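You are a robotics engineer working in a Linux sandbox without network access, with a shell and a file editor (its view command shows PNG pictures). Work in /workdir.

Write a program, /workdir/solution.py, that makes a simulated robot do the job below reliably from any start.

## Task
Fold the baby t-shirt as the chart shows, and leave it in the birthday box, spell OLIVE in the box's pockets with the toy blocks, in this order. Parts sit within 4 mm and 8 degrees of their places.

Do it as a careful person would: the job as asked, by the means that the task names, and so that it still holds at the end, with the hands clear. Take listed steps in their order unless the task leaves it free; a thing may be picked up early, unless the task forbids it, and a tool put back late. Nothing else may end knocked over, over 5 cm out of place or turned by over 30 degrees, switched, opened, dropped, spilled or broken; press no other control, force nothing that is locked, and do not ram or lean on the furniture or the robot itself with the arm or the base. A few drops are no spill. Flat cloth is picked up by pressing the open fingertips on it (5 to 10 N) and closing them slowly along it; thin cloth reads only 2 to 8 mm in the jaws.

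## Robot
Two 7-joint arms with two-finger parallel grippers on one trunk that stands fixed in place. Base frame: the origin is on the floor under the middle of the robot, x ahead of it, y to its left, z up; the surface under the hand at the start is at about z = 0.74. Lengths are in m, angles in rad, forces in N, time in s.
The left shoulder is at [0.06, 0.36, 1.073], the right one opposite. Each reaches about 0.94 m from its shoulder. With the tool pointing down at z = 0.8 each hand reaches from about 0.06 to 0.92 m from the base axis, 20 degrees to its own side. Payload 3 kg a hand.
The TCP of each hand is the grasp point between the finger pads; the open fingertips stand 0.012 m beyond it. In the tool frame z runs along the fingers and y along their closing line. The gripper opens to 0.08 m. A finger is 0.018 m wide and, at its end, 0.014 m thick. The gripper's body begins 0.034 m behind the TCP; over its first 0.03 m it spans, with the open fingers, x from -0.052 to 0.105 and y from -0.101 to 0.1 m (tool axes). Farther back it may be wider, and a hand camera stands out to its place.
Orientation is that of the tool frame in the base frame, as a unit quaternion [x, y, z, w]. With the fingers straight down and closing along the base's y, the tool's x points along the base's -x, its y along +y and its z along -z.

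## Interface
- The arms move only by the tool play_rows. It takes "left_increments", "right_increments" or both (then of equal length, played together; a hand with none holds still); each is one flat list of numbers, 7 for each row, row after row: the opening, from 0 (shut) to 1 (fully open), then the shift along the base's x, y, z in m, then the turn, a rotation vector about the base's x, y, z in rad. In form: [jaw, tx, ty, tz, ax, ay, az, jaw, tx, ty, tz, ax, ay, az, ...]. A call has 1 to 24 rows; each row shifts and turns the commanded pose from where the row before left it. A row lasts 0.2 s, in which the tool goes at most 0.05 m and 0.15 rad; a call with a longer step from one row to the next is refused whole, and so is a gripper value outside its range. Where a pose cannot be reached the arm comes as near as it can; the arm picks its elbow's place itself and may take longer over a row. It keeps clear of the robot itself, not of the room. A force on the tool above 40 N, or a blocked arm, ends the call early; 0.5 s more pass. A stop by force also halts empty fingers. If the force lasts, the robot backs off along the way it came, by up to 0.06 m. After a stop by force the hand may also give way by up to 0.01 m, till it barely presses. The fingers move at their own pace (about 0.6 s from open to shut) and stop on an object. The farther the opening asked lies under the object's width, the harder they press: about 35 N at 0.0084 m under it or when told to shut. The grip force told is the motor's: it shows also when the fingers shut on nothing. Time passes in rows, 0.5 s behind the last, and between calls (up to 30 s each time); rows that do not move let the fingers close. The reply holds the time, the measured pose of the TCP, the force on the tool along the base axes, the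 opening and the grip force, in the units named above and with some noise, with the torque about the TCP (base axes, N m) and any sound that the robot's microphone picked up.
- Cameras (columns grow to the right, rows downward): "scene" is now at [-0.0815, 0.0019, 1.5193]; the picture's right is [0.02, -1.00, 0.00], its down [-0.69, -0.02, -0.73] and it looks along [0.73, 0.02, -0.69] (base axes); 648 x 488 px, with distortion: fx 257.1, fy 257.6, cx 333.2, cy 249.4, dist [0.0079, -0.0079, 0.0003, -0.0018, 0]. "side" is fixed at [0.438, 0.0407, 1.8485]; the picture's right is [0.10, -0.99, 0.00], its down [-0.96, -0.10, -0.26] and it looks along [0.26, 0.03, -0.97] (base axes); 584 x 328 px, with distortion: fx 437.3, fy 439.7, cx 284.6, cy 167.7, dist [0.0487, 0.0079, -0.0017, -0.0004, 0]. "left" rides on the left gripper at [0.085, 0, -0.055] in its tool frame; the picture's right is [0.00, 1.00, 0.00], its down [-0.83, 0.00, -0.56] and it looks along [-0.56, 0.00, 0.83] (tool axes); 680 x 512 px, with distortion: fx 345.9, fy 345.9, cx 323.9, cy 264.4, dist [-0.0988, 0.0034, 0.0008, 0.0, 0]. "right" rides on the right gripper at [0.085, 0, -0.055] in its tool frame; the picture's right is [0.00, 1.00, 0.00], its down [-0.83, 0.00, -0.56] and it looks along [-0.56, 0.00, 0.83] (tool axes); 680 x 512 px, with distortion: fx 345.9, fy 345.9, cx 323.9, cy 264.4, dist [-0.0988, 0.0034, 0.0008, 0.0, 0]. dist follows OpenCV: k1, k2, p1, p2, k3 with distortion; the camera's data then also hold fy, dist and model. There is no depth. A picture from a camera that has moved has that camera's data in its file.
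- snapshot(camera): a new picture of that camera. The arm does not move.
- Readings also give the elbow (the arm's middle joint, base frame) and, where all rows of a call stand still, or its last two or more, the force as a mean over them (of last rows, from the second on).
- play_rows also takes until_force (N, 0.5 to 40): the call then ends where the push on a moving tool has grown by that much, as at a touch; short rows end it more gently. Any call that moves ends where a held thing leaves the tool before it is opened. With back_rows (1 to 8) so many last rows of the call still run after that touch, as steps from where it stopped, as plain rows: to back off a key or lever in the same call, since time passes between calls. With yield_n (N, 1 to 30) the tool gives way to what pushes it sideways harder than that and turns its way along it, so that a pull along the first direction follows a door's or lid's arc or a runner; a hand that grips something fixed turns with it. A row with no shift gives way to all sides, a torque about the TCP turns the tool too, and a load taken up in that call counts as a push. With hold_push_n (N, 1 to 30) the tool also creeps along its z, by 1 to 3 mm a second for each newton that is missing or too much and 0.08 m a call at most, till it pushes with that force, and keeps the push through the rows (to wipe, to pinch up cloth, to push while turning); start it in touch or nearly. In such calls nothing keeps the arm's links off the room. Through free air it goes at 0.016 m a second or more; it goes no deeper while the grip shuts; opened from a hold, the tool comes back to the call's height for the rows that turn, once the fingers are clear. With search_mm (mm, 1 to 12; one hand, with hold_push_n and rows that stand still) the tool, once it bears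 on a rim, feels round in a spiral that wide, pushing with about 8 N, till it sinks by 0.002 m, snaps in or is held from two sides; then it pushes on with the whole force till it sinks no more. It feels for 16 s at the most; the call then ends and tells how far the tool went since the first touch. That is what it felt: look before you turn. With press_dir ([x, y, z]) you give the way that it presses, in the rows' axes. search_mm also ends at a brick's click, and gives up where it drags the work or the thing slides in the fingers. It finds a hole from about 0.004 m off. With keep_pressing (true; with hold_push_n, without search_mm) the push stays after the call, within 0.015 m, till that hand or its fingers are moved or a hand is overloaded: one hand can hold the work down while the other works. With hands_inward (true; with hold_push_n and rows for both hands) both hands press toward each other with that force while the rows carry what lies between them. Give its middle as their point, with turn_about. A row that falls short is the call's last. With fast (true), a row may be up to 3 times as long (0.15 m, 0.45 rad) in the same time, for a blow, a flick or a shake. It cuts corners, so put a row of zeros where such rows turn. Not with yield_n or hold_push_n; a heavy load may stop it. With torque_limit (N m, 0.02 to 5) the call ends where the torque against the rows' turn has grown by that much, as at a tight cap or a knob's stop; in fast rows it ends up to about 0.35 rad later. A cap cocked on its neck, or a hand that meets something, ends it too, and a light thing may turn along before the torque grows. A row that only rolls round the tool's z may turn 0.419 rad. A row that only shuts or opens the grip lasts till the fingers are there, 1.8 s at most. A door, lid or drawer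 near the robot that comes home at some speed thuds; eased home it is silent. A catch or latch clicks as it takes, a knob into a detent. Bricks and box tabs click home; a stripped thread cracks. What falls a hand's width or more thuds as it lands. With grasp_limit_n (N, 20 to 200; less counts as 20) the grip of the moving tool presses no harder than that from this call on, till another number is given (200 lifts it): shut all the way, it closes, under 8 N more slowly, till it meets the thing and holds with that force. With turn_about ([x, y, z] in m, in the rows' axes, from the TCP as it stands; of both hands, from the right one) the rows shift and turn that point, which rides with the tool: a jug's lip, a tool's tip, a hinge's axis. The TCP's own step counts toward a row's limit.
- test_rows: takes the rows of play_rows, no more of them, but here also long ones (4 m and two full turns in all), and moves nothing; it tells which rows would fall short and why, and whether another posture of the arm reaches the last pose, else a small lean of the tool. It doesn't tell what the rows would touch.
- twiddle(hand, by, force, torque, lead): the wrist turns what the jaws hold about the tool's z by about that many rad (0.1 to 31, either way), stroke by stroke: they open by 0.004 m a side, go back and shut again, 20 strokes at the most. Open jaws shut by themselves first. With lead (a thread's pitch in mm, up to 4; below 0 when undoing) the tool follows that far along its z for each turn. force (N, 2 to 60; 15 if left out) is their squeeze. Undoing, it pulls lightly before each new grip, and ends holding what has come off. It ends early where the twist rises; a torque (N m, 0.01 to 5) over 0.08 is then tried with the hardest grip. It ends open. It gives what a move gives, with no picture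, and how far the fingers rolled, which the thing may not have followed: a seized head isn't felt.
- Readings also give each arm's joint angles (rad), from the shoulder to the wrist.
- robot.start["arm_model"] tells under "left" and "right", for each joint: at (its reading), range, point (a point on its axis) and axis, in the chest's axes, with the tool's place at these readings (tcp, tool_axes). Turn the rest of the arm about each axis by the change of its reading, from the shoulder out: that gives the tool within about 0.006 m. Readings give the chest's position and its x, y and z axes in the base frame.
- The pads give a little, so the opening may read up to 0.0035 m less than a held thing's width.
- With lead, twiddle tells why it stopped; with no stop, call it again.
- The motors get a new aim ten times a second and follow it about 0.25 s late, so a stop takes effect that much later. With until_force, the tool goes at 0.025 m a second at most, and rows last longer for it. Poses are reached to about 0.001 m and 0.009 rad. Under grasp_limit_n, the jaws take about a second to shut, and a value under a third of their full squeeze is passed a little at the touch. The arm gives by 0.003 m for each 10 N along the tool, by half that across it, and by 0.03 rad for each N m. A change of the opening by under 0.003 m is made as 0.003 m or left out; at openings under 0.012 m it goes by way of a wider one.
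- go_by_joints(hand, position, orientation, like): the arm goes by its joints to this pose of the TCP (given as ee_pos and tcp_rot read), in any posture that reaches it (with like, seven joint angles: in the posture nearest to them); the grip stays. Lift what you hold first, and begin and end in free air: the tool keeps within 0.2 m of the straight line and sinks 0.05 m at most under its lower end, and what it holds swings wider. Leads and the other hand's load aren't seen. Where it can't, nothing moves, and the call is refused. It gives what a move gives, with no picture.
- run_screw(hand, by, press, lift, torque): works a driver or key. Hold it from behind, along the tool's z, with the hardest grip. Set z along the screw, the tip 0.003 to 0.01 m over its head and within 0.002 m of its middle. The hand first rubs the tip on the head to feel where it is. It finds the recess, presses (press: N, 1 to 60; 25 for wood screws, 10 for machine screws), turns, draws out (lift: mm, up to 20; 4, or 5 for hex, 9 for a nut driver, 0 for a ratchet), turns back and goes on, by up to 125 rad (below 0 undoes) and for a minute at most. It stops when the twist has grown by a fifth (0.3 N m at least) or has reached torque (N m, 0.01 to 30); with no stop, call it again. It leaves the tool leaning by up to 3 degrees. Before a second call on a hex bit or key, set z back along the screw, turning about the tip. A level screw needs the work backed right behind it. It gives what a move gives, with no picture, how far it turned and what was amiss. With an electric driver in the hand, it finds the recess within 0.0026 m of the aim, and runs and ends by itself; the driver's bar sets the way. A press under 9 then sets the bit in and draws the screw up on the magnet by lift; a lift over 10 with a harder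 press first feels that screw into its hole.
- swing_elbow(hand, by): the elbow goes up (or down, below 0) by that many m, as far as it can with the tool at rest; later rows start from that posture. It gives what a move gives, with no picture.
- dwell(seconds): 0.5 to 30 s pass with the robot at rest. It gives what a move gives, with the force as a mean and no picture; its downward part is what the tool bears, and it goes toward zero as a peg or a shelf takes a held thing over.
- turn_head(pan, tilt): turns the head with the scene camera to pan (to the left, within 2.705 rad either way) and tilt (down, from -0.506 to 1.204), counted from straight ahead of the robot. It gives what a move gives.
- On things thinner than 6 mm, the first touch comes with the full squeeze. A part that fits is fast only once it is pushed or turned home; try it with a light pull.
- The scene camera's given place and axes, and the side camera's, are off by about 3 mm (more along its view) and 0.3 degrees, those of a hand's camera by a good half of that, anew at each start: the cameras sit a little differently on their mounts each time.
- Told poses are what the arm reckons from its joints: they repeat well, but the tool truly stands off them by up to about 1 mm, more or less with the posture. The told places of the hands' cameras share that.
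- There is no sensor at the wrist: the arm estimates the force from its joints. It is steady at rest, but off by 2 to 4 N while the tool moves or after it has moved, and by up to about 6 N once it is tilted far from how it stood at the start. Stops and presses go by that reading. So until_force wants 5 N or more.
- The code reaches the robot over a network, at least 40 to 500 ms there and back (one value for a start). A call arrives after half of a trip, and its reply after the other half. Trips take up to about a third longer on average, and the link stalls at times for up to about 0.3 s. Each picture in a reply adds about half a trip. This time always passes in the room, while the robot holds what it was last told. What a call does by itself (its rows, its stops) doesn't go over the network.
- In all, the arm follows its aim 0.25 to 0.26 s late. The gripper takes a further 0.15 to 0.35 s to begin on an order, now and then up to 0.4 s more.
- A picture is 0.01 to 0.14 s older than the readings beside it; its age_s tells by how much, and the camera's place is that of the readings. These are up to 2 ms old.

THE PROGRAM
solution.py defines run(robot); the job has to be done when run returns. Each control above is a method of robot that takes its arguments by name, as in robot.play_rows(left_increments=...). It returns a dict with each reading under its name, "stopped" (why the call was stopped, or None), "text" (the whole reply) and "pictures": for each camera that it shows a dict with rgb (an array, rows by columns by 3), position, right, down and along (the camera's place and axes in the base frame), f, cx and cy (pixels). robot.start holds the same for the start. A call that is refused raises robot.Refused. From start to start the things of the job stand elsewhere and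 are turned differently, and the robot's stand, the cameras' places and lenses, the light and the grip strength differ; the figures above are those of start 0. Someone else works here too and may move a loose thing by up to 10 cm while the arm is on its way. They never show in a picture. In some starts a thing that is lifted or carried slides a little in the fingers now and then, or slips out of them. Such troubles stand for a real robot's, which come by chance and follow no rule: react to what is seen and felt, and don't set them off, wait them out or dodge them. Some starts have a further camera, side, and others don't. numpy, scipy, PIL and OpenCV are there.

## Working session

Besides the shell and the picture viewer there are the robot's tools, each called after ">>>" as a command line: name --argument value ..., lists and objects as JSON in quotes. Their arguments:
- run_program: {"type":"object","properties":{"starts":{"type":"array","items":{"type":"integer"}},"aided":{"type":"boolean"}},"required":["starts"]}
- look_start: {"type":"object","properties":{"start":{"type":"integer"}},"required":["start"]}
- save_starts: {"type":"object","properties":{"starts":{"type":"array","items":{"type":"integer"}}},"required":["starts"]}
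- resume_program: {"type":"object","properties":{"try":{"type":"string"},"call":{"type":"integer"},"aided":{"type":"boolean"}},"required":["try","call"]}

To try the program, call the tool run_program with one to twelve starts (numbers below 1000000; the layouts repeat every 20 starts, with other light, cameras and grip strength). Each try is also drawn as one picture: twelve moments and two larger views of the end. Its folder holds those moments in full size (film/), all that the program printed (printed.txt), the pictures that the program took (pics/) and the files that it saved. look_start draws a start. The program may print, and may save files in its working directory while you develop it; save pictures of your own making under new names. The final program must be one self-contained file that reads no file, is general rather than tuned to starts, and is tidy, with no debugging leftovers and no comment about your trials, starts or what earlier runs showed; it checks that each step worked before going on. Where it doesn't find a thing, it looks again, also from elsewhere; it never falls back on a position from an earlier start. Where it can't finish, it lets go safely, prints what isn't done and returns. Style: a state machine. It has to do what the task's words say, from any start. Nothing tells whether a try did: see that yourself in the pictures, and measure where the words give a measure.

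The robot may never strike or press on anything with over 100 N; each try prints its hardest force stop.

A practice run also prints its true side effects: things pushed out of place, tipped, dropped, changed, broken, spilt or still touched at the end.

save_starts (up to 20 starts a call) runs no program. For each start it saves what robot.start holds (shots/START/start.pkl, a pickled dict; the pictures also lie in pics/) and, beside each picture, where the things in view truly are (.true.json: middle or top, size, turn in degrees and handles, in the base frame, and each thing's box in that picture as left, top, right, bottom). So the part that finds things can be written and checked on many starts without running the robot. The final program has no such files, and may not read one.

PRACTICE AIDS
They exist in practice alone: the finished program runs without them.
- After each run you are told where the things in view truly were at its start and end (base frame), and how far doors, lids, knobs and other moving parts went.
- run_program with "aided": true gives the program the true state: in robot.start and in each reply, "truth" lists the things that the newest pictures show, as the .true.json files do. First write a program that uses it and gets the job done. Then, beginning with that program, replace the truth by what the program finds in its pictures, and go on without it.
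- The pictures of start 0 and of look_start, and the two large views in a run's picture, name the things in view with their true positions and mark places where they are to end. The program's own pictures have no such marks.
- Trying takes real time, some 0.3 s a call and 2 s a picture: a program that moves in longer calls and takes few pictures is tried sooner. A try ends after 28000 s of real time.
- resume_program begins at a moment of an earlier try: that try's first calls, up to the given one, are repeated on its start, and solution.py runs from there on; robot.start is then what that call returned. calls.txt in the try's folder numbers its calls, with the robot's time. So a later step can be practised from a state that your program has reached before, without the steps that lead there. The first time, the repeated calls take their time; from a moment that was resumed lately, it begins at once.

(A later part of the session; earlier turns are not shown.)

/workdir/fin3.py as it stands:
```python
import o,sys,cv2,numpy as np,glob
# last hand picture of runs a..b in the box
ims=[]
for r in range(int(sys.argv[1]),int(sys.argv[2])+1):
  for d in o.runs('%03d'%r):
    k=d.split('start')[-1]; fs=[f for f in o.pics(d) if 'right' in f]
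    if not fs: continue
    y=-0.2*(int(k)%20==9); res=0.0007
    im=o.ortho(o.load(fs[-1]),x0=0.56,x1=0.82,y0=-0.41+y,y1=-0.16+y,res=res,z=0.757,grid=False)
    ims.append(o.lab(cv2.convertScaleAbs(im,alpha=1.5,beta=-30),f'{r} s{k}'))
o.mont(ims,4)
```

>>> run_program --starts '[41,42,43,45,46,47,48,51,52,53,55,109]'

```text
start 41: the program ran to its end; ended at 534 s after 301 calls; force stops 0; side effects: none; picture: runs/040_start41/film.png
truly, at the start (base frame, m): birthday box top [0.69, -0.3, 0.744], turned -90.0 degrees; baby t-shirt middle [0.769, 0.097, 0.761], its own corners (two of the hem, then the upper outer ends) [[0.739, 0.002, 0.742], [0.781, 0.033, 0.762], [0.884, 0.055, 0.743], [0.702, 0.171, 0.741]], the middle of its top edge [0.86, 0.099, 0.748], 27% lying open; red toy block middle [0.809, 0.44, 0.756], turned -116.0 degrees; orange toy block middle [0.739, 0.314, 0.756], turned -159.0 degrees; green toy block middle [0.874, 0.474, 0.756], turned -92.0 degrees; blue toy block middle [0.812, 0.368, 0.756], turned -36.0 degrees; purple toy block middle [0.615, 0.444, 0.756], turned -104.0 degrees; birthday box middle [0.725, -0.3, 0.757], turned -90.0 degrees
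truly, at the end (base frame, m): birthday box top [0.69, -0.3, 0.744], turned -90.0 degrees; baby t-shirt middle [0.694, -0.312, 0.756], its own corners (two of the hem, then the upper outer ends) [[0.671, -0.226, 0.752], [0.732, -0.23, 0.759], [0.667, -0.32, 0.753], [0.718, -0.309, 0.756]], the middle of its top edge [0.694, -0.223, 0.752], 28% lying open; red toy block middle [0.84, -0.203, 0.779], turned -91.0 degrees; orange toy block middle [0.841, -0.252, 0.779], turned -90.0 degrees; green toy block middle [0.841, -0.3, 0.779], turned -90.0 degrees; blue toy block middle [0.842, -0.35, 0.779], turned -90.0 degrees; purple toy block middle [0.841, -0.398, 0.779], turned -91.0 degrees; birthday box middle [0.725, -0.3, 0.757], turned -90.0 degrees
0 s: open_heap
27 s: spread
37 s: turn_shirt
62 s: spread
73 s: turn_shirt
96 s: spread
    a pinch missed the cloth
116 s: spread
128 s: turn_shirt
154 s: spread
163 s: turn_shirt
186 s: spread
201 s: draw_in
211 s: draw_in
234 s: check_strip
236 s: turn_strip
245 s: turn_strip
264 s: turn_packet
283 s: turn_packet
305 s: smooth
324 s: check
    The packet is 15.2 cm wide and 18.0 cm long.
328 s: survey
337 s: choose
337 s: fetch
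353 s: choose
353 s: insert
373 s: choose
373 s: fetch
390 s: choose
390 s: insert
412 s: choose
412 s: fetch
431 s: choose
431 s: insert
453 s: choose
453 s: fetch
469 s: choose
469 s: insert
490 s: choose
490 s: fetch
508 s: choose
508 s: insert
528 s: choose
528 s: survey
Done.

start 42: the program ran to its end; ended at 978 s after 479 calls; force stops 0; side effects: none; picture: runs/040_start42/film.png
truly, at the start (base frame, m): birthday box top [0.69, -0.3, 0.744], turned -90.0 degrees; baby t-shirt middle [0.769, 0.098, 0.761], its own corners (two of the hem, then the upper outer ends) [[0.739, 0.003, 0.742], [0.78, 0.033, 0.762], [0.884, 0.055, 0.743], [0.702, 0.172, 0.741]], the middle of its top edge [0.86, 0.1, 0.748], 27% lying open; red toy block middle [0.852, 0.311, 0.756], turned -55.0 degrees; orange toy block middle [0.735, 0.345, 0.756], turned -96.0 degrees; green toy block middle [0.903, 0.422, 0.756], turned -66.0 degrees; blue toy block middle [0.822, 0.408, 0.756], turned -44.0 degrees; purple toy block middle [0.628, 0.422, 0.756], turned -77.0 degrees
truly, at the end (base frame, m): birthday box top [0.69, -0.3, 0.744], turned -90.0 degrees; baby t-shirt middle [0.686, -0.309, 0.756], its own corners (two of the hem, then the upper outer ends) [[0.663, -0.234, 0.748], [0.703, -0.23, 0.752], [0.641, -0.304, 0.753], [0.719, -0.295, 0.759]], the middle of its top edge [0.682, -0.216, 0.746], 28% lying open; red toy block middle [0.84, -0.201, 0.779], turned -90.0 degrees; orange toy block middle [0.84, -0.25, 0.779], turned -90.0 degrees; green toy block middle [0.84, -0.3, 0.779], turned -90.0 degrees; blue toy block middle [0.84, -0.349, 0.779], turned -91.0 degrees; purple toy block middle [0.841, -0.397, 0.779], turned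 -91.0 degrees; birthday box middle [0.725, -0.3, 0.757], turned -90.0 degrees
0 s: open_heap
26 s: spread
37 s: turn_shirt
65 s: spread
75 s: turn_shirt
98 s: spread
112 s: draw_in
122 s: draw_in
132 s: draw_in
    Folding anew: the far side is not folded along its line.
135 s: turn_shirt
144 s: turn_shirt
163 s: spread
172 s: turn_shirt
198 s: spread
212 s: draw_in
222 s: draw_in
240 s: check_strip
242 s: turn_strip
252 s: turn_strip
282 s: turn_packet
303 s: turn_packet
335 s: smooth
355 s: check
    The packet is 14.1 cm wide and 17.9 cm long.
    Starting over: it is too narrow.
360 s: untangle
380 s: open_wide
399 s: untangle
418 s: open_wide
437 s: untangle
456 s: open_wide
474 s: untangle
495 s: spread
506 s: turn_shirt
538 s: spread
548 s: turn_shirt
566 s: spread
577 s: turn_shirt
609 s: spread
628 s: draw_in
639 s: draw_in
655 s: check_strip
657 s: turn_strip
666 s: turn_strip
687 s: turn_packet
708 s: turn_packet
741 s: smooth
761 s: check
    The packet is 14.6 cm wide and 18.0 cm long.
766 s: survey
774 s: choose
774 s: fetch
794 s: choose
794 s: insert
802 s: choose
802 s: insert
818 s: choose
818 s: fetch
836 s: choose
836 s: insert
855 s: choose
855 s: fetch
872 s: choose
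872 s: fetch
889 s: choose
889 s: insert
913 s: choose
913 s: insert
931 s: choose
931 s: fetch
949 s: choose
949 s: insert
972 s: choose
972 s: survey
Done.

start 43: the program ran to its end; ended at 473 s after 265 calls; force stops 0; side effects: none; picture: runs/040_start43/film.png
truly, at the start (base frame, m): birthday box top [0.69, -0.3, 0.744], turned -90.0 degrees; baby t-shirt middle [0.769, 0.097, 0.761], its own corners (two of the hem, then the upper outer ends) [[0.739, 0.002, 0.742], [0.781, 0.033, 0.762], [0.884, 0.055, 0.743], [0.702, 0.171, 0.741]], the middle of its top edge [0.86, 0.099, 0.748], 27% lying open; red toy block middle [0.702, 0.294, 0.756], turned -90.0 degrees; orange toy block middle [0.568, 0.457, 0.756], turned -143.0 degrees; green toy block middle [0.865, 0.318, 0.756], turned -85.0 degrees; blue toy block middle [0.753, 0.294, 0.756], turned -72.0 degrees; purple toy block middle [0.754, 0.365, 0.756], turned -99.0 degrees; birthday box middle [0.725, -0.3, 0.757], turned -90.0 degrees
truly, at the end (base frame, m): birthday box top [0.69, -0.3, 0.744], turned -90.0 degrees; baby t-shirt middle [0.689, -0.31, 0.756], its own corners (two of the hem, then the upper outer ends) [[0.681, -0.229, 0.755], [0.727, -0.228, 0.753], [0.66, -0.31, 0.753], [0.704, -0.299, 0.754]], the middle of its top edge [0.677, -0.217, 0.752], 28% lying open; red toy block middle [0.841, -0.203, 0.779], turned -90.0 degrees; orange toy block middle [0.84, -0.251, 0.779], turned -90.0 degrees; green toy block middle [0.842, -0.3, 0.779], turned -90.0 degrees; blue toy block middle [0.842, -0.349, 0.779], turned -90.0 degrees; purple toy block middle [0.842, -0.397, 0.779], turned -90.0 degrees; birthday box middle [0.725, -0.3, 0.757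], turned -90.0 degrees
0 s: open_heap
28 s: spread
40 s: turn_shirt
58 s: spread
69 s: turn_shirt
88 s: spread
108 s: draw_in
118 s: draw_in
136 s: check_strip
139 s: turn_strip
150 s: turn_strip
170 s: turn_packet
191 s: turn_packet
218 s: smooth
240 s: check
251 s: check
260 s: check
    The packet is 15.1 cm wide and 18.3 cm long.
263 s: survey
271 s: choose
271 s: fetch
287 s: choose
287 s: insert
308 s: choose
308 s: fetch
326 s: choose
326 s: insert
350 s: choose
350 s: fetch
368 s: choose
368 s: insert
390 s: choose
390 s: fetch
406 s: choose
406 s: insert
427 s: choose
427 s: fetch
445 s: choose
445 s: insert
468 s: choose
468 s: survey
Done.

start 45: the program ran to its end; ended at 453 s after 253 calls; force stops 0; side effects: none; picture: runs/040_start45/film.png
truly, at the start (base frame, m): birthday box top [0.69, -0.3, 0.744], turned -90.0 degrees; baby t-shirt middle [0.769, 0.097, 0.761], its own corners (two of the hem, then the upper outer ends) [[0.739, 0.002, 0.742], [0.781, 0.033, 0.762], [0.884, 0.055, 0.743], [0.702, 0.171, 0.741]], the middle of its top edge [0.86, 0.099, 0.748], 27% lying open; red toy block middle [0.927, 0.3, 0.756], turned -120.0 degrees; orange toy block middle [0.6, 0.441, 0.756], turned -102.0 degrees; green toy block middle [0.824, 0.295, 0.756], turned -95.0 degrees; blue toy block middle [0.643, 0.323, 0.756], turned -51.0 degrees; purple toy block middle [0.757, 0.379, 0.756], turned -141.0 degrees; birthday box middle [0.725, -0.3, 0.757], turned -90.0 degrees
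truly, at the end (base frame, m): birthday box top [0.69, -0.3, 0.744], turned -90.0 degrees; baby t-shirt middle [0.683, -0.316, 0.756], its own corners (two of the hem, then the upper outer ends) [[0.656, -0.236, 0.749], [0.712, -0.235, 0.755], [0.643, -0.321, 0.753], [0.687, -0.321, 0.753]], the middle of its top edge [0.675, -0.224, 0.746], 27% lying open; red toy block middle [0.84, -0.203, 0.779], turned -90.0 degrees; orange toy block middle [0.84, -0.251, 0.779], turned -90.0 degrees; green toy block middle [0.84, -0.301, 0.779], turned -90.0 degrees; blue toy block middle [0.841, -0.349, 0.779], turned -90.0 degrees; purple toy block middle [0.84, -0.398, 0.779], turned -90.0 degrees; birthday box middle [0.725, -0.3, 0.757], turned -90.0 degrees
0 s: open_heap
24 s: spread
34 s: turn_shirt
69 s: spread
78 s: turn_shirt
103 s: spread
123 s: draw_in
132 s: draw_in
146 s: check_strip
149 s: turn_strip
159 s: turn_strip
179 s: turn_packet
198 s: turn_packet
220 s: smooth
241 s: check
    The packet is 14.6 cm wide and 17.9 cm long.
246 s: survey
254 s: choose
254 s: fetch
272 s: choose
272 s: fetch
289 s: choose
289 s: insert
312 s: choose
312 s: fetch
330 s: choose
330 s: insert
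351 s: choose
351 s: insert
370 s: choose
370 s: fetch
386 s: choose
386 s: insert
406 s: choose
406 s: fetch
423 s: choose
423 s: insert
447 s: choose
447 s: survey
Done.

start 46: the program ran to its end; ended at 479 s after 289 calls; force stops 0; side effects: none; picture: runs/040_start46/film.png
truly, at the start (base frame, m): birthday box top [0.69, -0.3, 0.744], turned -90.0 degrees; baby t-shirt middle [0.769, 0.097, 0.761], its own corners (two of the hem, then the upper outer ends) [[0.739, 0.002, 0.742], [0.781, 0.033, 0.762], [0.884, 0.055, 0.743], [0.702, 0.171, 0.741]], the middle of its top edge [0.86, 0.099, 0.748], 27% lying open; red toy block middle [0.762, 0.28, 0.756], turned -82.0 degrees; orange toy block middle [0.587, 0.352, 0.756], turned -96.0 degrees; green toy block middle [0.851, 0.3, 0.756], turned -49.0 degrees; blue toy block middle [0.7, 0.328, 0.756], turned -46.0 degrees; purple toy block middle [0.751, 0.391, 0.756], turned -112.0 degrees; birthday box middle [0.725, -0.3, 0.757], turned -90.0 degrees
truly, at the end (base frame, m): birthday box top [0.69, -0.3, 0.744], turned -90.0 degrees; baby t-shirt middle [0.69, -0.31, 0.756], its own corners (two of the hem, then the upper outer ends) [[0.686, -0.237, 0.758], [0.724, -0.222, 0.754], [0.646, -0.312, 0.754], [0.728, -0.29, 0.757]], the middle of its top edge [0.697, -0.218, 0.752], 27% lying open; red toy block middle [0.84, -0.203, 0.779], turned -90.0 degrees; orange toy block middle [0.841, -0.252, 0.779], turned -90.0 degrees; green toy block middle [0.841, -0.301, 0.779], turned -90.0 degrees; blue toy block middle [0.84, -0.349, 0.779], turned -90.0 degrees; purple toy block middle [0.84, -0.398, 0.779], turned -90.0 degrees; birthday box middle [0.725, -0.3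, 0.757], turned -90.0 degrees
0 s: open_heap
28 s: spread
38 s: turn_shirt
55 s: spread
66 s: turn_shirt
87 s: spread
102 s: draw_in
110 s: draw_in
124 s: check_strip
126 s: turn_strip
136 s: turn_strip
155 s: turn_packet
176 s: turn_packet
192 s: smooth
212 s: check
223 s: check
233 s: check
    The packet is 14.8 cm wide and 18.1 cm long.
236 s: survey
246 s: choose
246 s: fetch
    stopped in row 4 (left hand): the held thing left the tool; the commanded pose is now the measured one
260 s: survey
269 s: choose
269 s: fetch
286 s: choose
286 s: insert
305 s: choose
305 s: fetch
323 s: choose
323 s: insert
343 s: choose
343 s: fetch
361 s: choose
361 s: insert
371 s: choose
371 s: insert
388 s: choose
388 s: fetch
405 s: choose
405 s: insert
424 s: choose
424 s: fetch
441 s: choose
441 s: insert
    the jaws did not shut on a block
453 s: survey
457 s: choose
457 s: insert
474 s: choose
474 s: survey
Done.

start 47: the program ran to its end; ended at 654 s after 329 calls; force stops 0; side effects: none; picture: runs/040_start47/film.png
truly, at the start (base frame, m): birthday box top [0.69, -0.3, 0.744], turned -90.0 degrees; baby t-shirt middle [0.769, 0.098, 0.761], its own corners (two of the hem, then the upper outer ends) [[0.739, 0.003, 0.742], [0.78, 0.033, 0.762], [0.884, 0.055, 0.743], [0.702, 0.172, 0.741]], the middle of its top edge [0.86, 0.1, 0.748], 27% lying open; red toy block middle [0.783, 0.333, 0.756], turned -98.0 degrees; orange toy block middle [0.675, 0.31, 0.756], turned -118.0 degrees; green toy block middle [0.886, 0.32, 0.756], turned -59.0 degrees; blue toy block middle [0.848, 0.444, 0.756], turned -60.0 degrees; purple toy block middle [0.59, 0.319, 0.756], turned -73.0 degrees; birthday box middle [0.725, -0.3, 0.757], turned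 -90.0 degrees
truly, at the end (base frame, m): birthday box top [0.69, -0.299, 0.744], turned -90.0 degrees; baby t-shirt middle [0.688, -0.307, 0.755], its own corners (two of the hem, then the upper outer ends) [[0.661, -0.223, 0.749], [0.715, -0.225, 0.75], [0.628, -0.306, 0.754], [0.694, -0.305, 0.753]], the middle of its top edge [0.686, -0.216, 0.746], 28% lying open; red toy block middle [0.841, -0.202, 0.779], turned -90.0 degrees; orange toy block middle [0.841, -0.25, 0.779], turned -90.0 degrees; green toy block middle [0.842, -0.3, 0.779], turned -90.0 degrees; blue toy block middle [0.842, -0.348, 0.779], turned -91.0 degrees; purple toy block middle [0.842, -0.396, 0.779], turned -90.0 degrees; birthday box middle [0.725, -0.299, 0.757], turned -90.0 degrees
0 s: open_heap
26 s: spread
39 s: turn_shirt
50 s: turn_shirt
75 s: spread
86 s: turn_shirt
115 s: spread
128 s: turn_shirt
148 s: spread
159 s: turn_shirt
185 s: spread
197 s: turn_shirt
219 s: spread
230 s: turn_shirt
250 s: spread
264 s: draw_in
275 s: draw_in
288 s: draw_in
303 s: check_strip
306 s: turn_strip
318 s: turn_strip
339 s: turn_packet
360 s: turn_packet
378 s: smooth
401 s: check
    The packet is 14.7 cm wide and 18.2 cm long.
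406 s: survey
416 s: choose
416 s: fetch
436 s: choose
436 s: insert
461 s: choose
461 s: fetch
480 s: choose
480 s: insert
506 s: choose
506 s: fetch
526 s: choose
526 s: insert
535 s: choose
535 s: insert
555 s: choose
555 s: fetch
576 s: choose
576 s: insert
584 s: choose
584 s: insert
604 s: choose
604 s: fetch
623 s: choose
623 s: insert
648 s: choose
648 s: survey
Done.

start 48: the program ran to its end; ended at 687 s after 354 calls; force stops 0; side effects: none; picture: runs/040_start48/film.png
truly, at the start (base frame, m): birthday box top [0.69, -0.3, 0.744], turned -90.0 degrees; baby t-shirt middle [0.769, 0.098, 0.761], its own corners (two of the hem, then the upper outer ends) [[0.739, 0.003, 0.742], [0.78, 0.033, 0.762], [0.884, 0.055, 0.743], [0.702, 0.172, 0.741]], the middle of its top edge [0.86, 0.1, 0.748], 27% lying open; red toy block middle [0.715, 0.296, 0.756], turned -51.0 degrees; orange toy block middle [0.707, 0.357, 0.756], turned -93.0 degrees; green toy block middle [0.867, 0.343, 0.756], turned -102.0 degrees; blue toy block middle [0.857, 0.443, 0.756], turned -43.0 degrees; purple toy block middle [0.79, 0.461, 0.756], turned -96.0 degrees; birthday box middle [0.725, -0.3, 0.757], turned -90.0 degrees
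truly, at the end (base frame, m): birthday box top [0.69, -0.3, 0.744], turned -90.0 degrees; baby t-shirt middle [0.685, -0.311, 0.756], its own corners (two of the hem, then the upper outer ends) [[0.657, -0.233, 0.75], [0.7, -0.222, 0.751], [0.638, -0.31, 0.758], [0.704, -0.302, 0.756]], the middle of its top edge [0.677, -0.219, 0.748], 28% lying open; red toy block middle [0.84, -0.202, 0.779], turned -90.0 degrees; orange toy block middle [0.84, -0.25, 0.779], turned -90.0 degrees; green toy block middle [0.841, -0.299, 0.779], turned -91.0 degrees; blue toy block middle [0.841, -0.35, 0.779], turned -90.0 degrees; purple toy block middle [0.84, -0.397, 0.779], turned -90.0 degrees; birthday box middle [0.725, -0.3, 0.757], turned -90.0 degrees
0 s: open_heap
34 s: spread
44 s: turn_shirt
63 s: spread
74 s: turn_shirt
93 s: spread
117 s: draw_in
129 s: draw_in
148 s: check_strip
    Folding anew: the strip is not as wide as it should be.
150 s: turn_shirt
167 s: spread
178 s: turn_shirt
199 s: spread
209 s: turn_shirt
232 s: spread
244 s: turn_shirt
267 s: spread
285 s: draw_in
295 s: draw_in
314 s: check_strip
316 s: turn_strip
326 s: turn_strip
346 s: turn_packet
365 s: turn_packet
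382 s: smooth
403 s: check
    The packet is 14.6 cm wide and 18.3 cm long.
408 s: survey
417 s: choose
417 s: fetch
434 s: choose
434 s: insert
455 s: choose
455 s: fetch
    stopped in row 8 (left hand): the held thing left the tool; the commanded pose is now the measured one
471 s: survey
479 s: choose
479 s: insert
503 s: choose
503 s: fetch
522 s: choose
522 s: insert
547 s: choose
547 s: fetch
567 s: choose
567 s: insert
575 s: choose
575 s: insert
    stopped in row 4 (right hand): the held thing left the tool; the commanded pose is now the measured one
587 s: survey
594 s: choose
594 s: insert
    stopped in row 2 (right hand): the held thing left the tool; the commanded pose is now the measured one
609 s: survey
617 s: choose
617 s: insert
637 s: choose
637 s: fetch
657 s: choose
657 s: insert
682 s: choose
682 s: survey
Done.

start 51: the program ran to its end; ended at 675 s after 381 calls; force stops 0; side effects: none; picture: runs/040_start51/film.png
truly, at the start (base frame, m): birthday box top [0.69, -0.3, 0.744], turned -90.0 degrees; baby t-shirt middle [0.769, 0.098, 0.761], its own corners (two of the hem, then the upper outer ends) [[0.739, 0.003, 0.742], [0.78, 0.033, 0.762], [0.884, 0.055, 0.743], [0.702, 0.172, 0.741]], the middle of its top edge [0.86, 0.1, 0.748], 27% lying open; red toy block middle [0.736, 0.351, 0.756], turned -97.0 degrees; orange toy block middle [0.587, 0.419, 0.756], turned -150.0 degrees; green toy block middle [0.819, 0.341, 0.756], turned -93.0 degrees; blue toy block middle [0.85, 0.45, 0.756], turned -69.0 degrees; purple toy block middle [0.686, 0.291, 0.756], turned -140.0 degrees
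truly, at the end (base frame, m): birthday box top [0.689, -0.298, 0.744], turned -90.0 degrees; baby t-shirt middle [0.689, -0.319, 0.756], its own corners (two of the hem, then the upper outer ends) [[0.675, -0.233, 0.752], [0.723, -0.232, 0.757], [0.661, -0.337, 0.754], [0.716, -0.322, 0.758]], the middle of its top edge [0.687, -0.227, 0.755], 27% lying open; red toy block middle [0.84, -0.201, 0.779], turned -90.0 degrees; orange toy block middle [0.84, -0.25, 0.779], turned -90.0 degrees; green toy block middle [0.84, -0.299, 0.779], turned -90.0 degrees; blue toy block middle [0.84, -0.348, 0.779], turned -90.0 degrees; purple toy block middle [0.839, -0.398, 0.779], turned -90.0 degrees; birthday box middle [0.724, -0.299, 0.757], turned -90.0 degrees
0 s: open_heap
18 s: spread
30 s: turn_shirt
51 s: spread
60 s: turn_shirt
90 s: spread
103 s: draw_in
113 s: draw_in
130 s: check_strip
132 s: turn_strip
140 s: turn_strip
173 s: turn_packet
191 s: turn_packet
208 s: smooth
230 s: check
    The packet is 14.6 cm wide and 18.0 cm long.
234 s: survey
243 s: choose
243 s: fetch
262 s: choose
262 s: insert
    stopped in row 2 (right hand): the held thing left the tool; the commanded pose is now the measured one
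276 s: survey
293 s: choose
293 s: fetch
309 s: choose
309 s: roll
348 s: survey
359 s: choose
359 s: insert
    stopped in row 2 (right hand): the held thing left the tool; the commanded pose is now the measured one
372 s: survey
388 s: choose
388 s: roll
444 s: survey
454 s: choose
454 s: insert
474 s: choose
474 s: fetch
    stopped in row 8 (left hand): the held thing left the tool; the commanded pose is now the measured one
489 s: survey
495 s: choose
495 s: insert
517 s: choose
517 s: fetch
534 s: choose
534 s: insert
554 s: choose
554 s: fetch
    stopped in row 5 (left hand): the held thing left the tool; the commanded pose is now the measured one
570 s: survey
579 s: choose
579 s: fetch
595 s: choose
595 s: insert
616 s: choose
616 s: fetch
633 s: choose
633 s: insert
670 s: choose
670 s: survey
Done.

start 52: the program ran to its end; ended at 480 s after 253 calls; force stops 0; side effects: none; picture: runs/040_start52/film.png
truly, at the start (base frame, m): birthday box top [0.69, -0.3, 0.744], turned -90.0 degrees; baby t-shirt middle [0.769, 0.097, 0.761], its own corners (two of the hem, then the upper outer ends) [[0.739, 0.002, 0.742], [0.781, 0.033, 0.762], [0.884, 0.055, 0.743], [0.702, 0.171, 0.741]], the middle of its top edge [0.86, 0.099, 0.748], 27% lying open; red toy block middle [0.807, 0.37, 0.756], turned -69.0 degrees; orange toy block middle [0.592, 0.398, 0.756], turned -114.0 degrees; green toy block middle [0.919, 0.441, 0.756], turned -86.0 degrees; blue toy block middle [0.714, 0.345, 0.756], turned -47.0 degrees; purple toy block middle [0.803, 0.288, 0.756], turned -76.0 degrees
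truly, at the end (base frame, m): birthday box top [0.69, -0.3, 0.744], turned -90.0 degrees; baby t-shirt middle [0.69, -0.31, 0.756], its own corners (two of the hem, then the upper outer ends) [[0.676, -0.237, 0.752], [0.73, -0.228, 0.753], [0.662, -0.326, 0.752], [0.705, -0.312, 0.762]], the middle of its top edge [0.689, -0.218, 0.746], 28% lying open; red toy block middle [0.841, -0.202, 0.779], turned -90.0 degrees; orange toy block middle [0.842, -0.251, 0.779], turned -90.0 degrees; green toy block middle [0.841, -0.301, 0.779], turned -90.0 degrees; blue toy block middle [0.842, -0.349, 0.779], turned -90.0 degrees; purple toy block middle [0.842, -0.398, 0.779], turned -89.0 degrees; birthday box middle [0.725, -0.3, 0.757], turned -90.0 degrees
0 s: open_heap
30 s: spread
42 s: turn_shirt
64 s: spread
75 s: turn_shirt
95 s: spread
115 s: draw_in
126 s: draw_in
141 s: check_strip
143 s: turn_strip
154 s: turn_strip
175 s: turn_packet
197 s: turn_packet
216 s: smooth
239 s: check
    The packet is 15.1 cm wide and 18.2 cm long.
244 s: survey
254 s: choose
254 s: fetch
275 s: choose
275 s: insert
297 s: choose
297 s: fetch
317 s: choose
317 s: insert
340 s: choose
340 s: fetch
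362 s: choose
362 s: insert
388 s: choose
388 s: fetch
407 s: choose
407 s: insert
430 s: choose
430 s: fetch
449 s: choose
449 s: insert
474 s: choose
474 s: survey
Done.

start 53: the program ran to its end; ended at 472 s after 250 calls; force stops 0; side effects: none; picture: runs/040_start53/film.png
truly, at the start (base frame, m): birthday box top [0.69, -0.3, 0.744], turned -90.0 degrees; baby t-shirt middle [0.769, 0.097, 0.761], its own corners (two of the hem, then the upper outer ends) [[0.739, 0.002, 0.742], [0.781, 0.033, 0.762], [0.884, 0.055, 0.743], [0.702, 0.171, 0.741]], the middle of its top edge [0.86, 0.099, 0.748], 27% lying open; red toy block middle [0.89, 0.35, 0.756], turned -94.0 degrees; orange toy block middle [0.586, 0.448, 0.756], turned -112.0 degrees; green toy block middle [0.814, 0.473, 0.756], turned -34.0 degrees; blue toy block middle [0.794, 0.352, 0.756], turned -23.0 degrees; purple toy block middle [0.638, 0.319, 0.756], turned -67.0 degrees; birthday box middle [0.725, -0.3, 0.757], turned -90.0 degrees
truly, at the end (base frame, m): birthday box top [0.69, -0.3, 0.744], turned -90.0 degrees; baby t-shirt middle [0.696, -0.32, 0.755], its own corners (two of the hem, then the upper outer ends) [[0.697, -0.237, 0.757], [0.736, -0.237, 0.757], [0.664, -0.312, 0.753], [0.724, -0.33, 0.755]], the middle of its top edge [0.7, -0.225, 0.754], 28% lying open; red toy block middle [0.842, -0.202, 0.779], turned -90.0 degrees; orange toy block middle [0.842, -0.251, 0.779], turned -90.0 degrees; green toy block middle [0.842, -0.301, 0.779], turned -90.0 degrees; blue toy block middle [0.842, -0.35, 0.779], turned -90.0 degrees; purple toy block middle [0.842, -0.399, 0.779], turned -90.0 degrees; birthday box middle [0.725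, -0.3, 0.757], turned -90.0 degrees
0 s: open_heap
23 s: spread
35 s: turn_shirt
53 s: spread
64 s: turn_shirt
88 s: spread
102 s: draw_in
112 s: draw_in
125 s: check_strip
127 s: turn_strip
138 s: turn_strip
163 s: turn_packet
186 s: turn_packet
210 s: smooth
233 s: check
    The packet is 15.2 cm wide and 18.4 cm long.
238 s: survey
248 s: choose
248 s: fetch
270 s: choose
270 s: insert
295 s: choose
295 s: fetch
315 s: choose
315 s: insert
337 s: choose
337 s: fetch
356 s: choose
356 s: insert
380 s: choose
380 s: fetch
400 s: choose
400 s: insert
422 s: choose
422 s: fetch
442 s: choose
442 s: insert
466 s: choose
466 s: survey
Done.

start 55: the program ran to its end; ended at 691 s after 345 calls; force stops 0; side effects: none; picture: runs/040_start55/film.png
truly, at the start (base frame, m): birthday box top [0.69, -0.3, 0.744], turned -90.0 degrees; baby t-shirt middle [0.769, 0.097, 0.761], its own corners (two of the hem, then the upper outer ends) [[0.739, 0.002, 0.742], [0.781, 0.033, 0.762], [0.884, 0.055, 0.743], [0.702, 0.171, 0.741]], the middle of its top edge [0.86, 0.099, 0.748], 27% lying open; red toy block middle [0.84, 0.305, 0.756], turned -45.0 degrees; orange toy block middle [0.59, 0.45, 0.756], turned -92.0 degrees; green toy block middle [0.906, 0.368, 0.756], turned -52.0 degrees; blue toy block middle [0.686, 0.297, 0.756], turned -66.0 degrees; purple toy block middle [0.738, 0.444, 0.756], turned -100.0 degrees; birthday box middle [0.725, -0.3, 0.757], turned -90.0 degrees
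truly, at the end (base frame, m): birthday box top [0.692, -0.297, 0.744], turned -90.0 degrees; baby t-shirt middle [0.697, -0.305, 0.756], its own corners (two of the hem, then the upper outer ends) [[0.683, -0.227, 0.75], [0.729, -0.229, 0.752], [0.653, -0.286, 0.758], [0.714, -0.303, 0.754]], the middle of its top edge [0.703, -0.213, 0.746], 28% lying open; red toy block middle [0.842, -0.199, 0.779], turned -90.0 degrees; orange toy block middle [0.843, -0.248, 0.779], turned -90.0 degrees; green toy block middle [0.843, -0.296, 0.779], turned -90.0 degrees; blue toy block middle [0.844, -0.345, 0.779], turned -90.0 degrees; purple toy block middle [0.843, -0.393, 0.779], turned -88.0 degrees; birthday box middle [0.727, -0.297, 0.757], turned -90.0 degrees
0 s: open_heap
37 s: spread
48 s: turn_shirt
67 s: spread
79 s: turn_shirt
100 s: spread
120 s: draw_in
131 s: draw_in
150 s: check_strip
153 s: turn_strip
165 s: turn_strip
188 s: turn_packet
209 s: turn_packet
228 s: smooth
252 s: check
    The packet is 15.0 cm wide and 18.4 cm long.
257 s: survey
267 s: choose
267 s: fetch
286 s: choose
286 s: insert
309 s: choose
309 s: fetch
    stopped in row 2 (left hand): the held thing left the tool; the commanded pose is now the measured one
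325 s: survey
346 s: choose
346 s: fetch
367 s: choose
367 s: insert
390 s: choose
390 s: fetch
412 s: choose
412 s: insert
420 s: choose
420 s: insert
440 s: choose
440 s: fetch
    stopped in row 6 (left hand): the held thing left the tool; the commanded pose is now the measured one
456 s: survey
471 s: choose
471 s: fetch
490 s: choose
490 s: roll
536 s: survey
545 s: choose
545 s: fetch
569 s: choose
569 s: insert
575 s: choose
575 s: insert
577 s: choose
577 s: insert
    the block does not sit in its pocket
616 s: survey
623 s: choose
623 s: fetch
642 s: choose
642 s: insert
684 s: choose
684 s: survey
Done.

start 109: the program ran to its end; ended at 454 s after 252 calls; force stops 0; side effects: none; picture: runs/040_start109/film.png
truly, at the start (base frame, m): birthday box top [0.69, -0.5, 0.744], turned -90.0 degrees; baby t-shirt middle [0.769, -0.103, 0.761], its own corners (two of the hem, then the upper outer ends) [[0.739, -0.198, 0.742], [0.78, -0.167, 0.762], [0.884, -0.145, 0.743], [0.702, -0.029, 0.741]], the middle of its top edge [0.86, -0.101, 0.748], 27% lying open; red toy block middle [0.75, 0.15, 0.756], turned -89.0 degrees; orange toy block middle [0.593, 0.129, 0.756], turned -155.0 degrees; green toy block middle [0.827, 0.268, 0.756], turned -83.0 degrees; blue toy block middle [0.693, 0.092, 0.756], turned -37.0 degrees; purple toy block middle [0.675, 0.244, 0.756], turned -118.0 degrees
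truly, at the end (base frame, m): birthday box top [0.69, -0.5, 0.744], turned -90.0 degrees; baby t-shirt middle [0.689, -0.515, 0.756], its own corners (two of the hem, then the upper outer ends) [[0.67, -0.44, 0.759], [0.731, -0.451, 0.753], [0.641, -0.516, 0.753], [0.71, -0.503, 0.754]], the middle of its top edge [0.702, -0.424, 0.746], 28% lying open; red toy block middle [0.841, -0.403, 0.779], turned -90.0 degrees; orange toy block middle [0.841, -0.451, 0.779], turned -90.0 degrees; green toy block middle [0.841, -0.5, 0.779], turned -90.0 degrees; blue toy block middle [0.84, -0.55, 0.779], turned -90.0 degrees; purple toy block middle [0.84, -0.598, 0.779], turned -89.0 degrees; birthday box middle [0.725, -0.5, 0.757], turned -90.0 degrees
0 s: open_heap
34 s: spread
45 s: turn_shirt
74 s: spread
85 s: turn_shirt
    a pinch missed the cloth
109 s: turn_shirt
136 s: spread
154 s: draw_in
165 s: draw_in
180 s: check_strip
183 s: turn_strip
193 s: turn_strip
212 s: turn_packet
228 s: turn_packet
245 s: smooth
264 s: check
275 s: check
284 s: check
    The packet is 14.6 cm wide and 18.0 cm long.
287 s: survey
297 s: choose
297 s: fetch
313 s: choose
313 s: insert
334 s: choose
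334 s: insert
354 s: choose
354 s: fetch
371 s: choose
371 s: insert
392 s: choose
392 s: insert
411 s: choose
411 s: fetch
426 s: choose
426 s: insert
448 s: choose
448 s: survey
Done.
```

```bash
cd /workdir && python3 t20.py 040 && python3 t22.py 040 && cp v/a.png v/b.png && python3 fin3.py 40 40
```

```text
41 [-78 79 L178 rect 157x177] [-78 79 L180 rect 157x180]
42 [-73 75 L178 rect 148x178] [-75 74 L180 rect 149x179]
43 [-81 77 L181 rect 155x181] [-82 76 L184 rect 156x183] [-81 75 L184 rect 155x183] [-80 76 L184 rect 154x183]
45 [-73 74 L176 rect 147x176] [-76 73 L179 rect 148x179]
46 [-75 81 L183 rect 153x178] [-75 82 L184 rect 154x180] [-75 81 L184 rect 153x180] [-75 80 L184 rect 152x180]
47 [-75 77 L180 rect 150x182] [-77 76 L181 rect 150x182]
48 [-74 76 L181 rect 148x178] [-75 75 L185 rect 150x183]
51 [-75 74 L178 rect 150x176] [-76 75 L179 rect 151x178]
52 [-79 76 L180 rect 155x180] [-80 76 L184 rect 155x183]
53 [-78 76 L182 rect 154x182] [-79 76 L184 rect 154x184]
55 [-77 79 L184 rect 157x183] [-77 80 L186 rect 157x186]
109 [-74 83 L180 rect 151x180] [-74 82 L180 rect 153x180] [-80 73 L184 rect 152x179] [-79 72 L184 rect 151x179]
```

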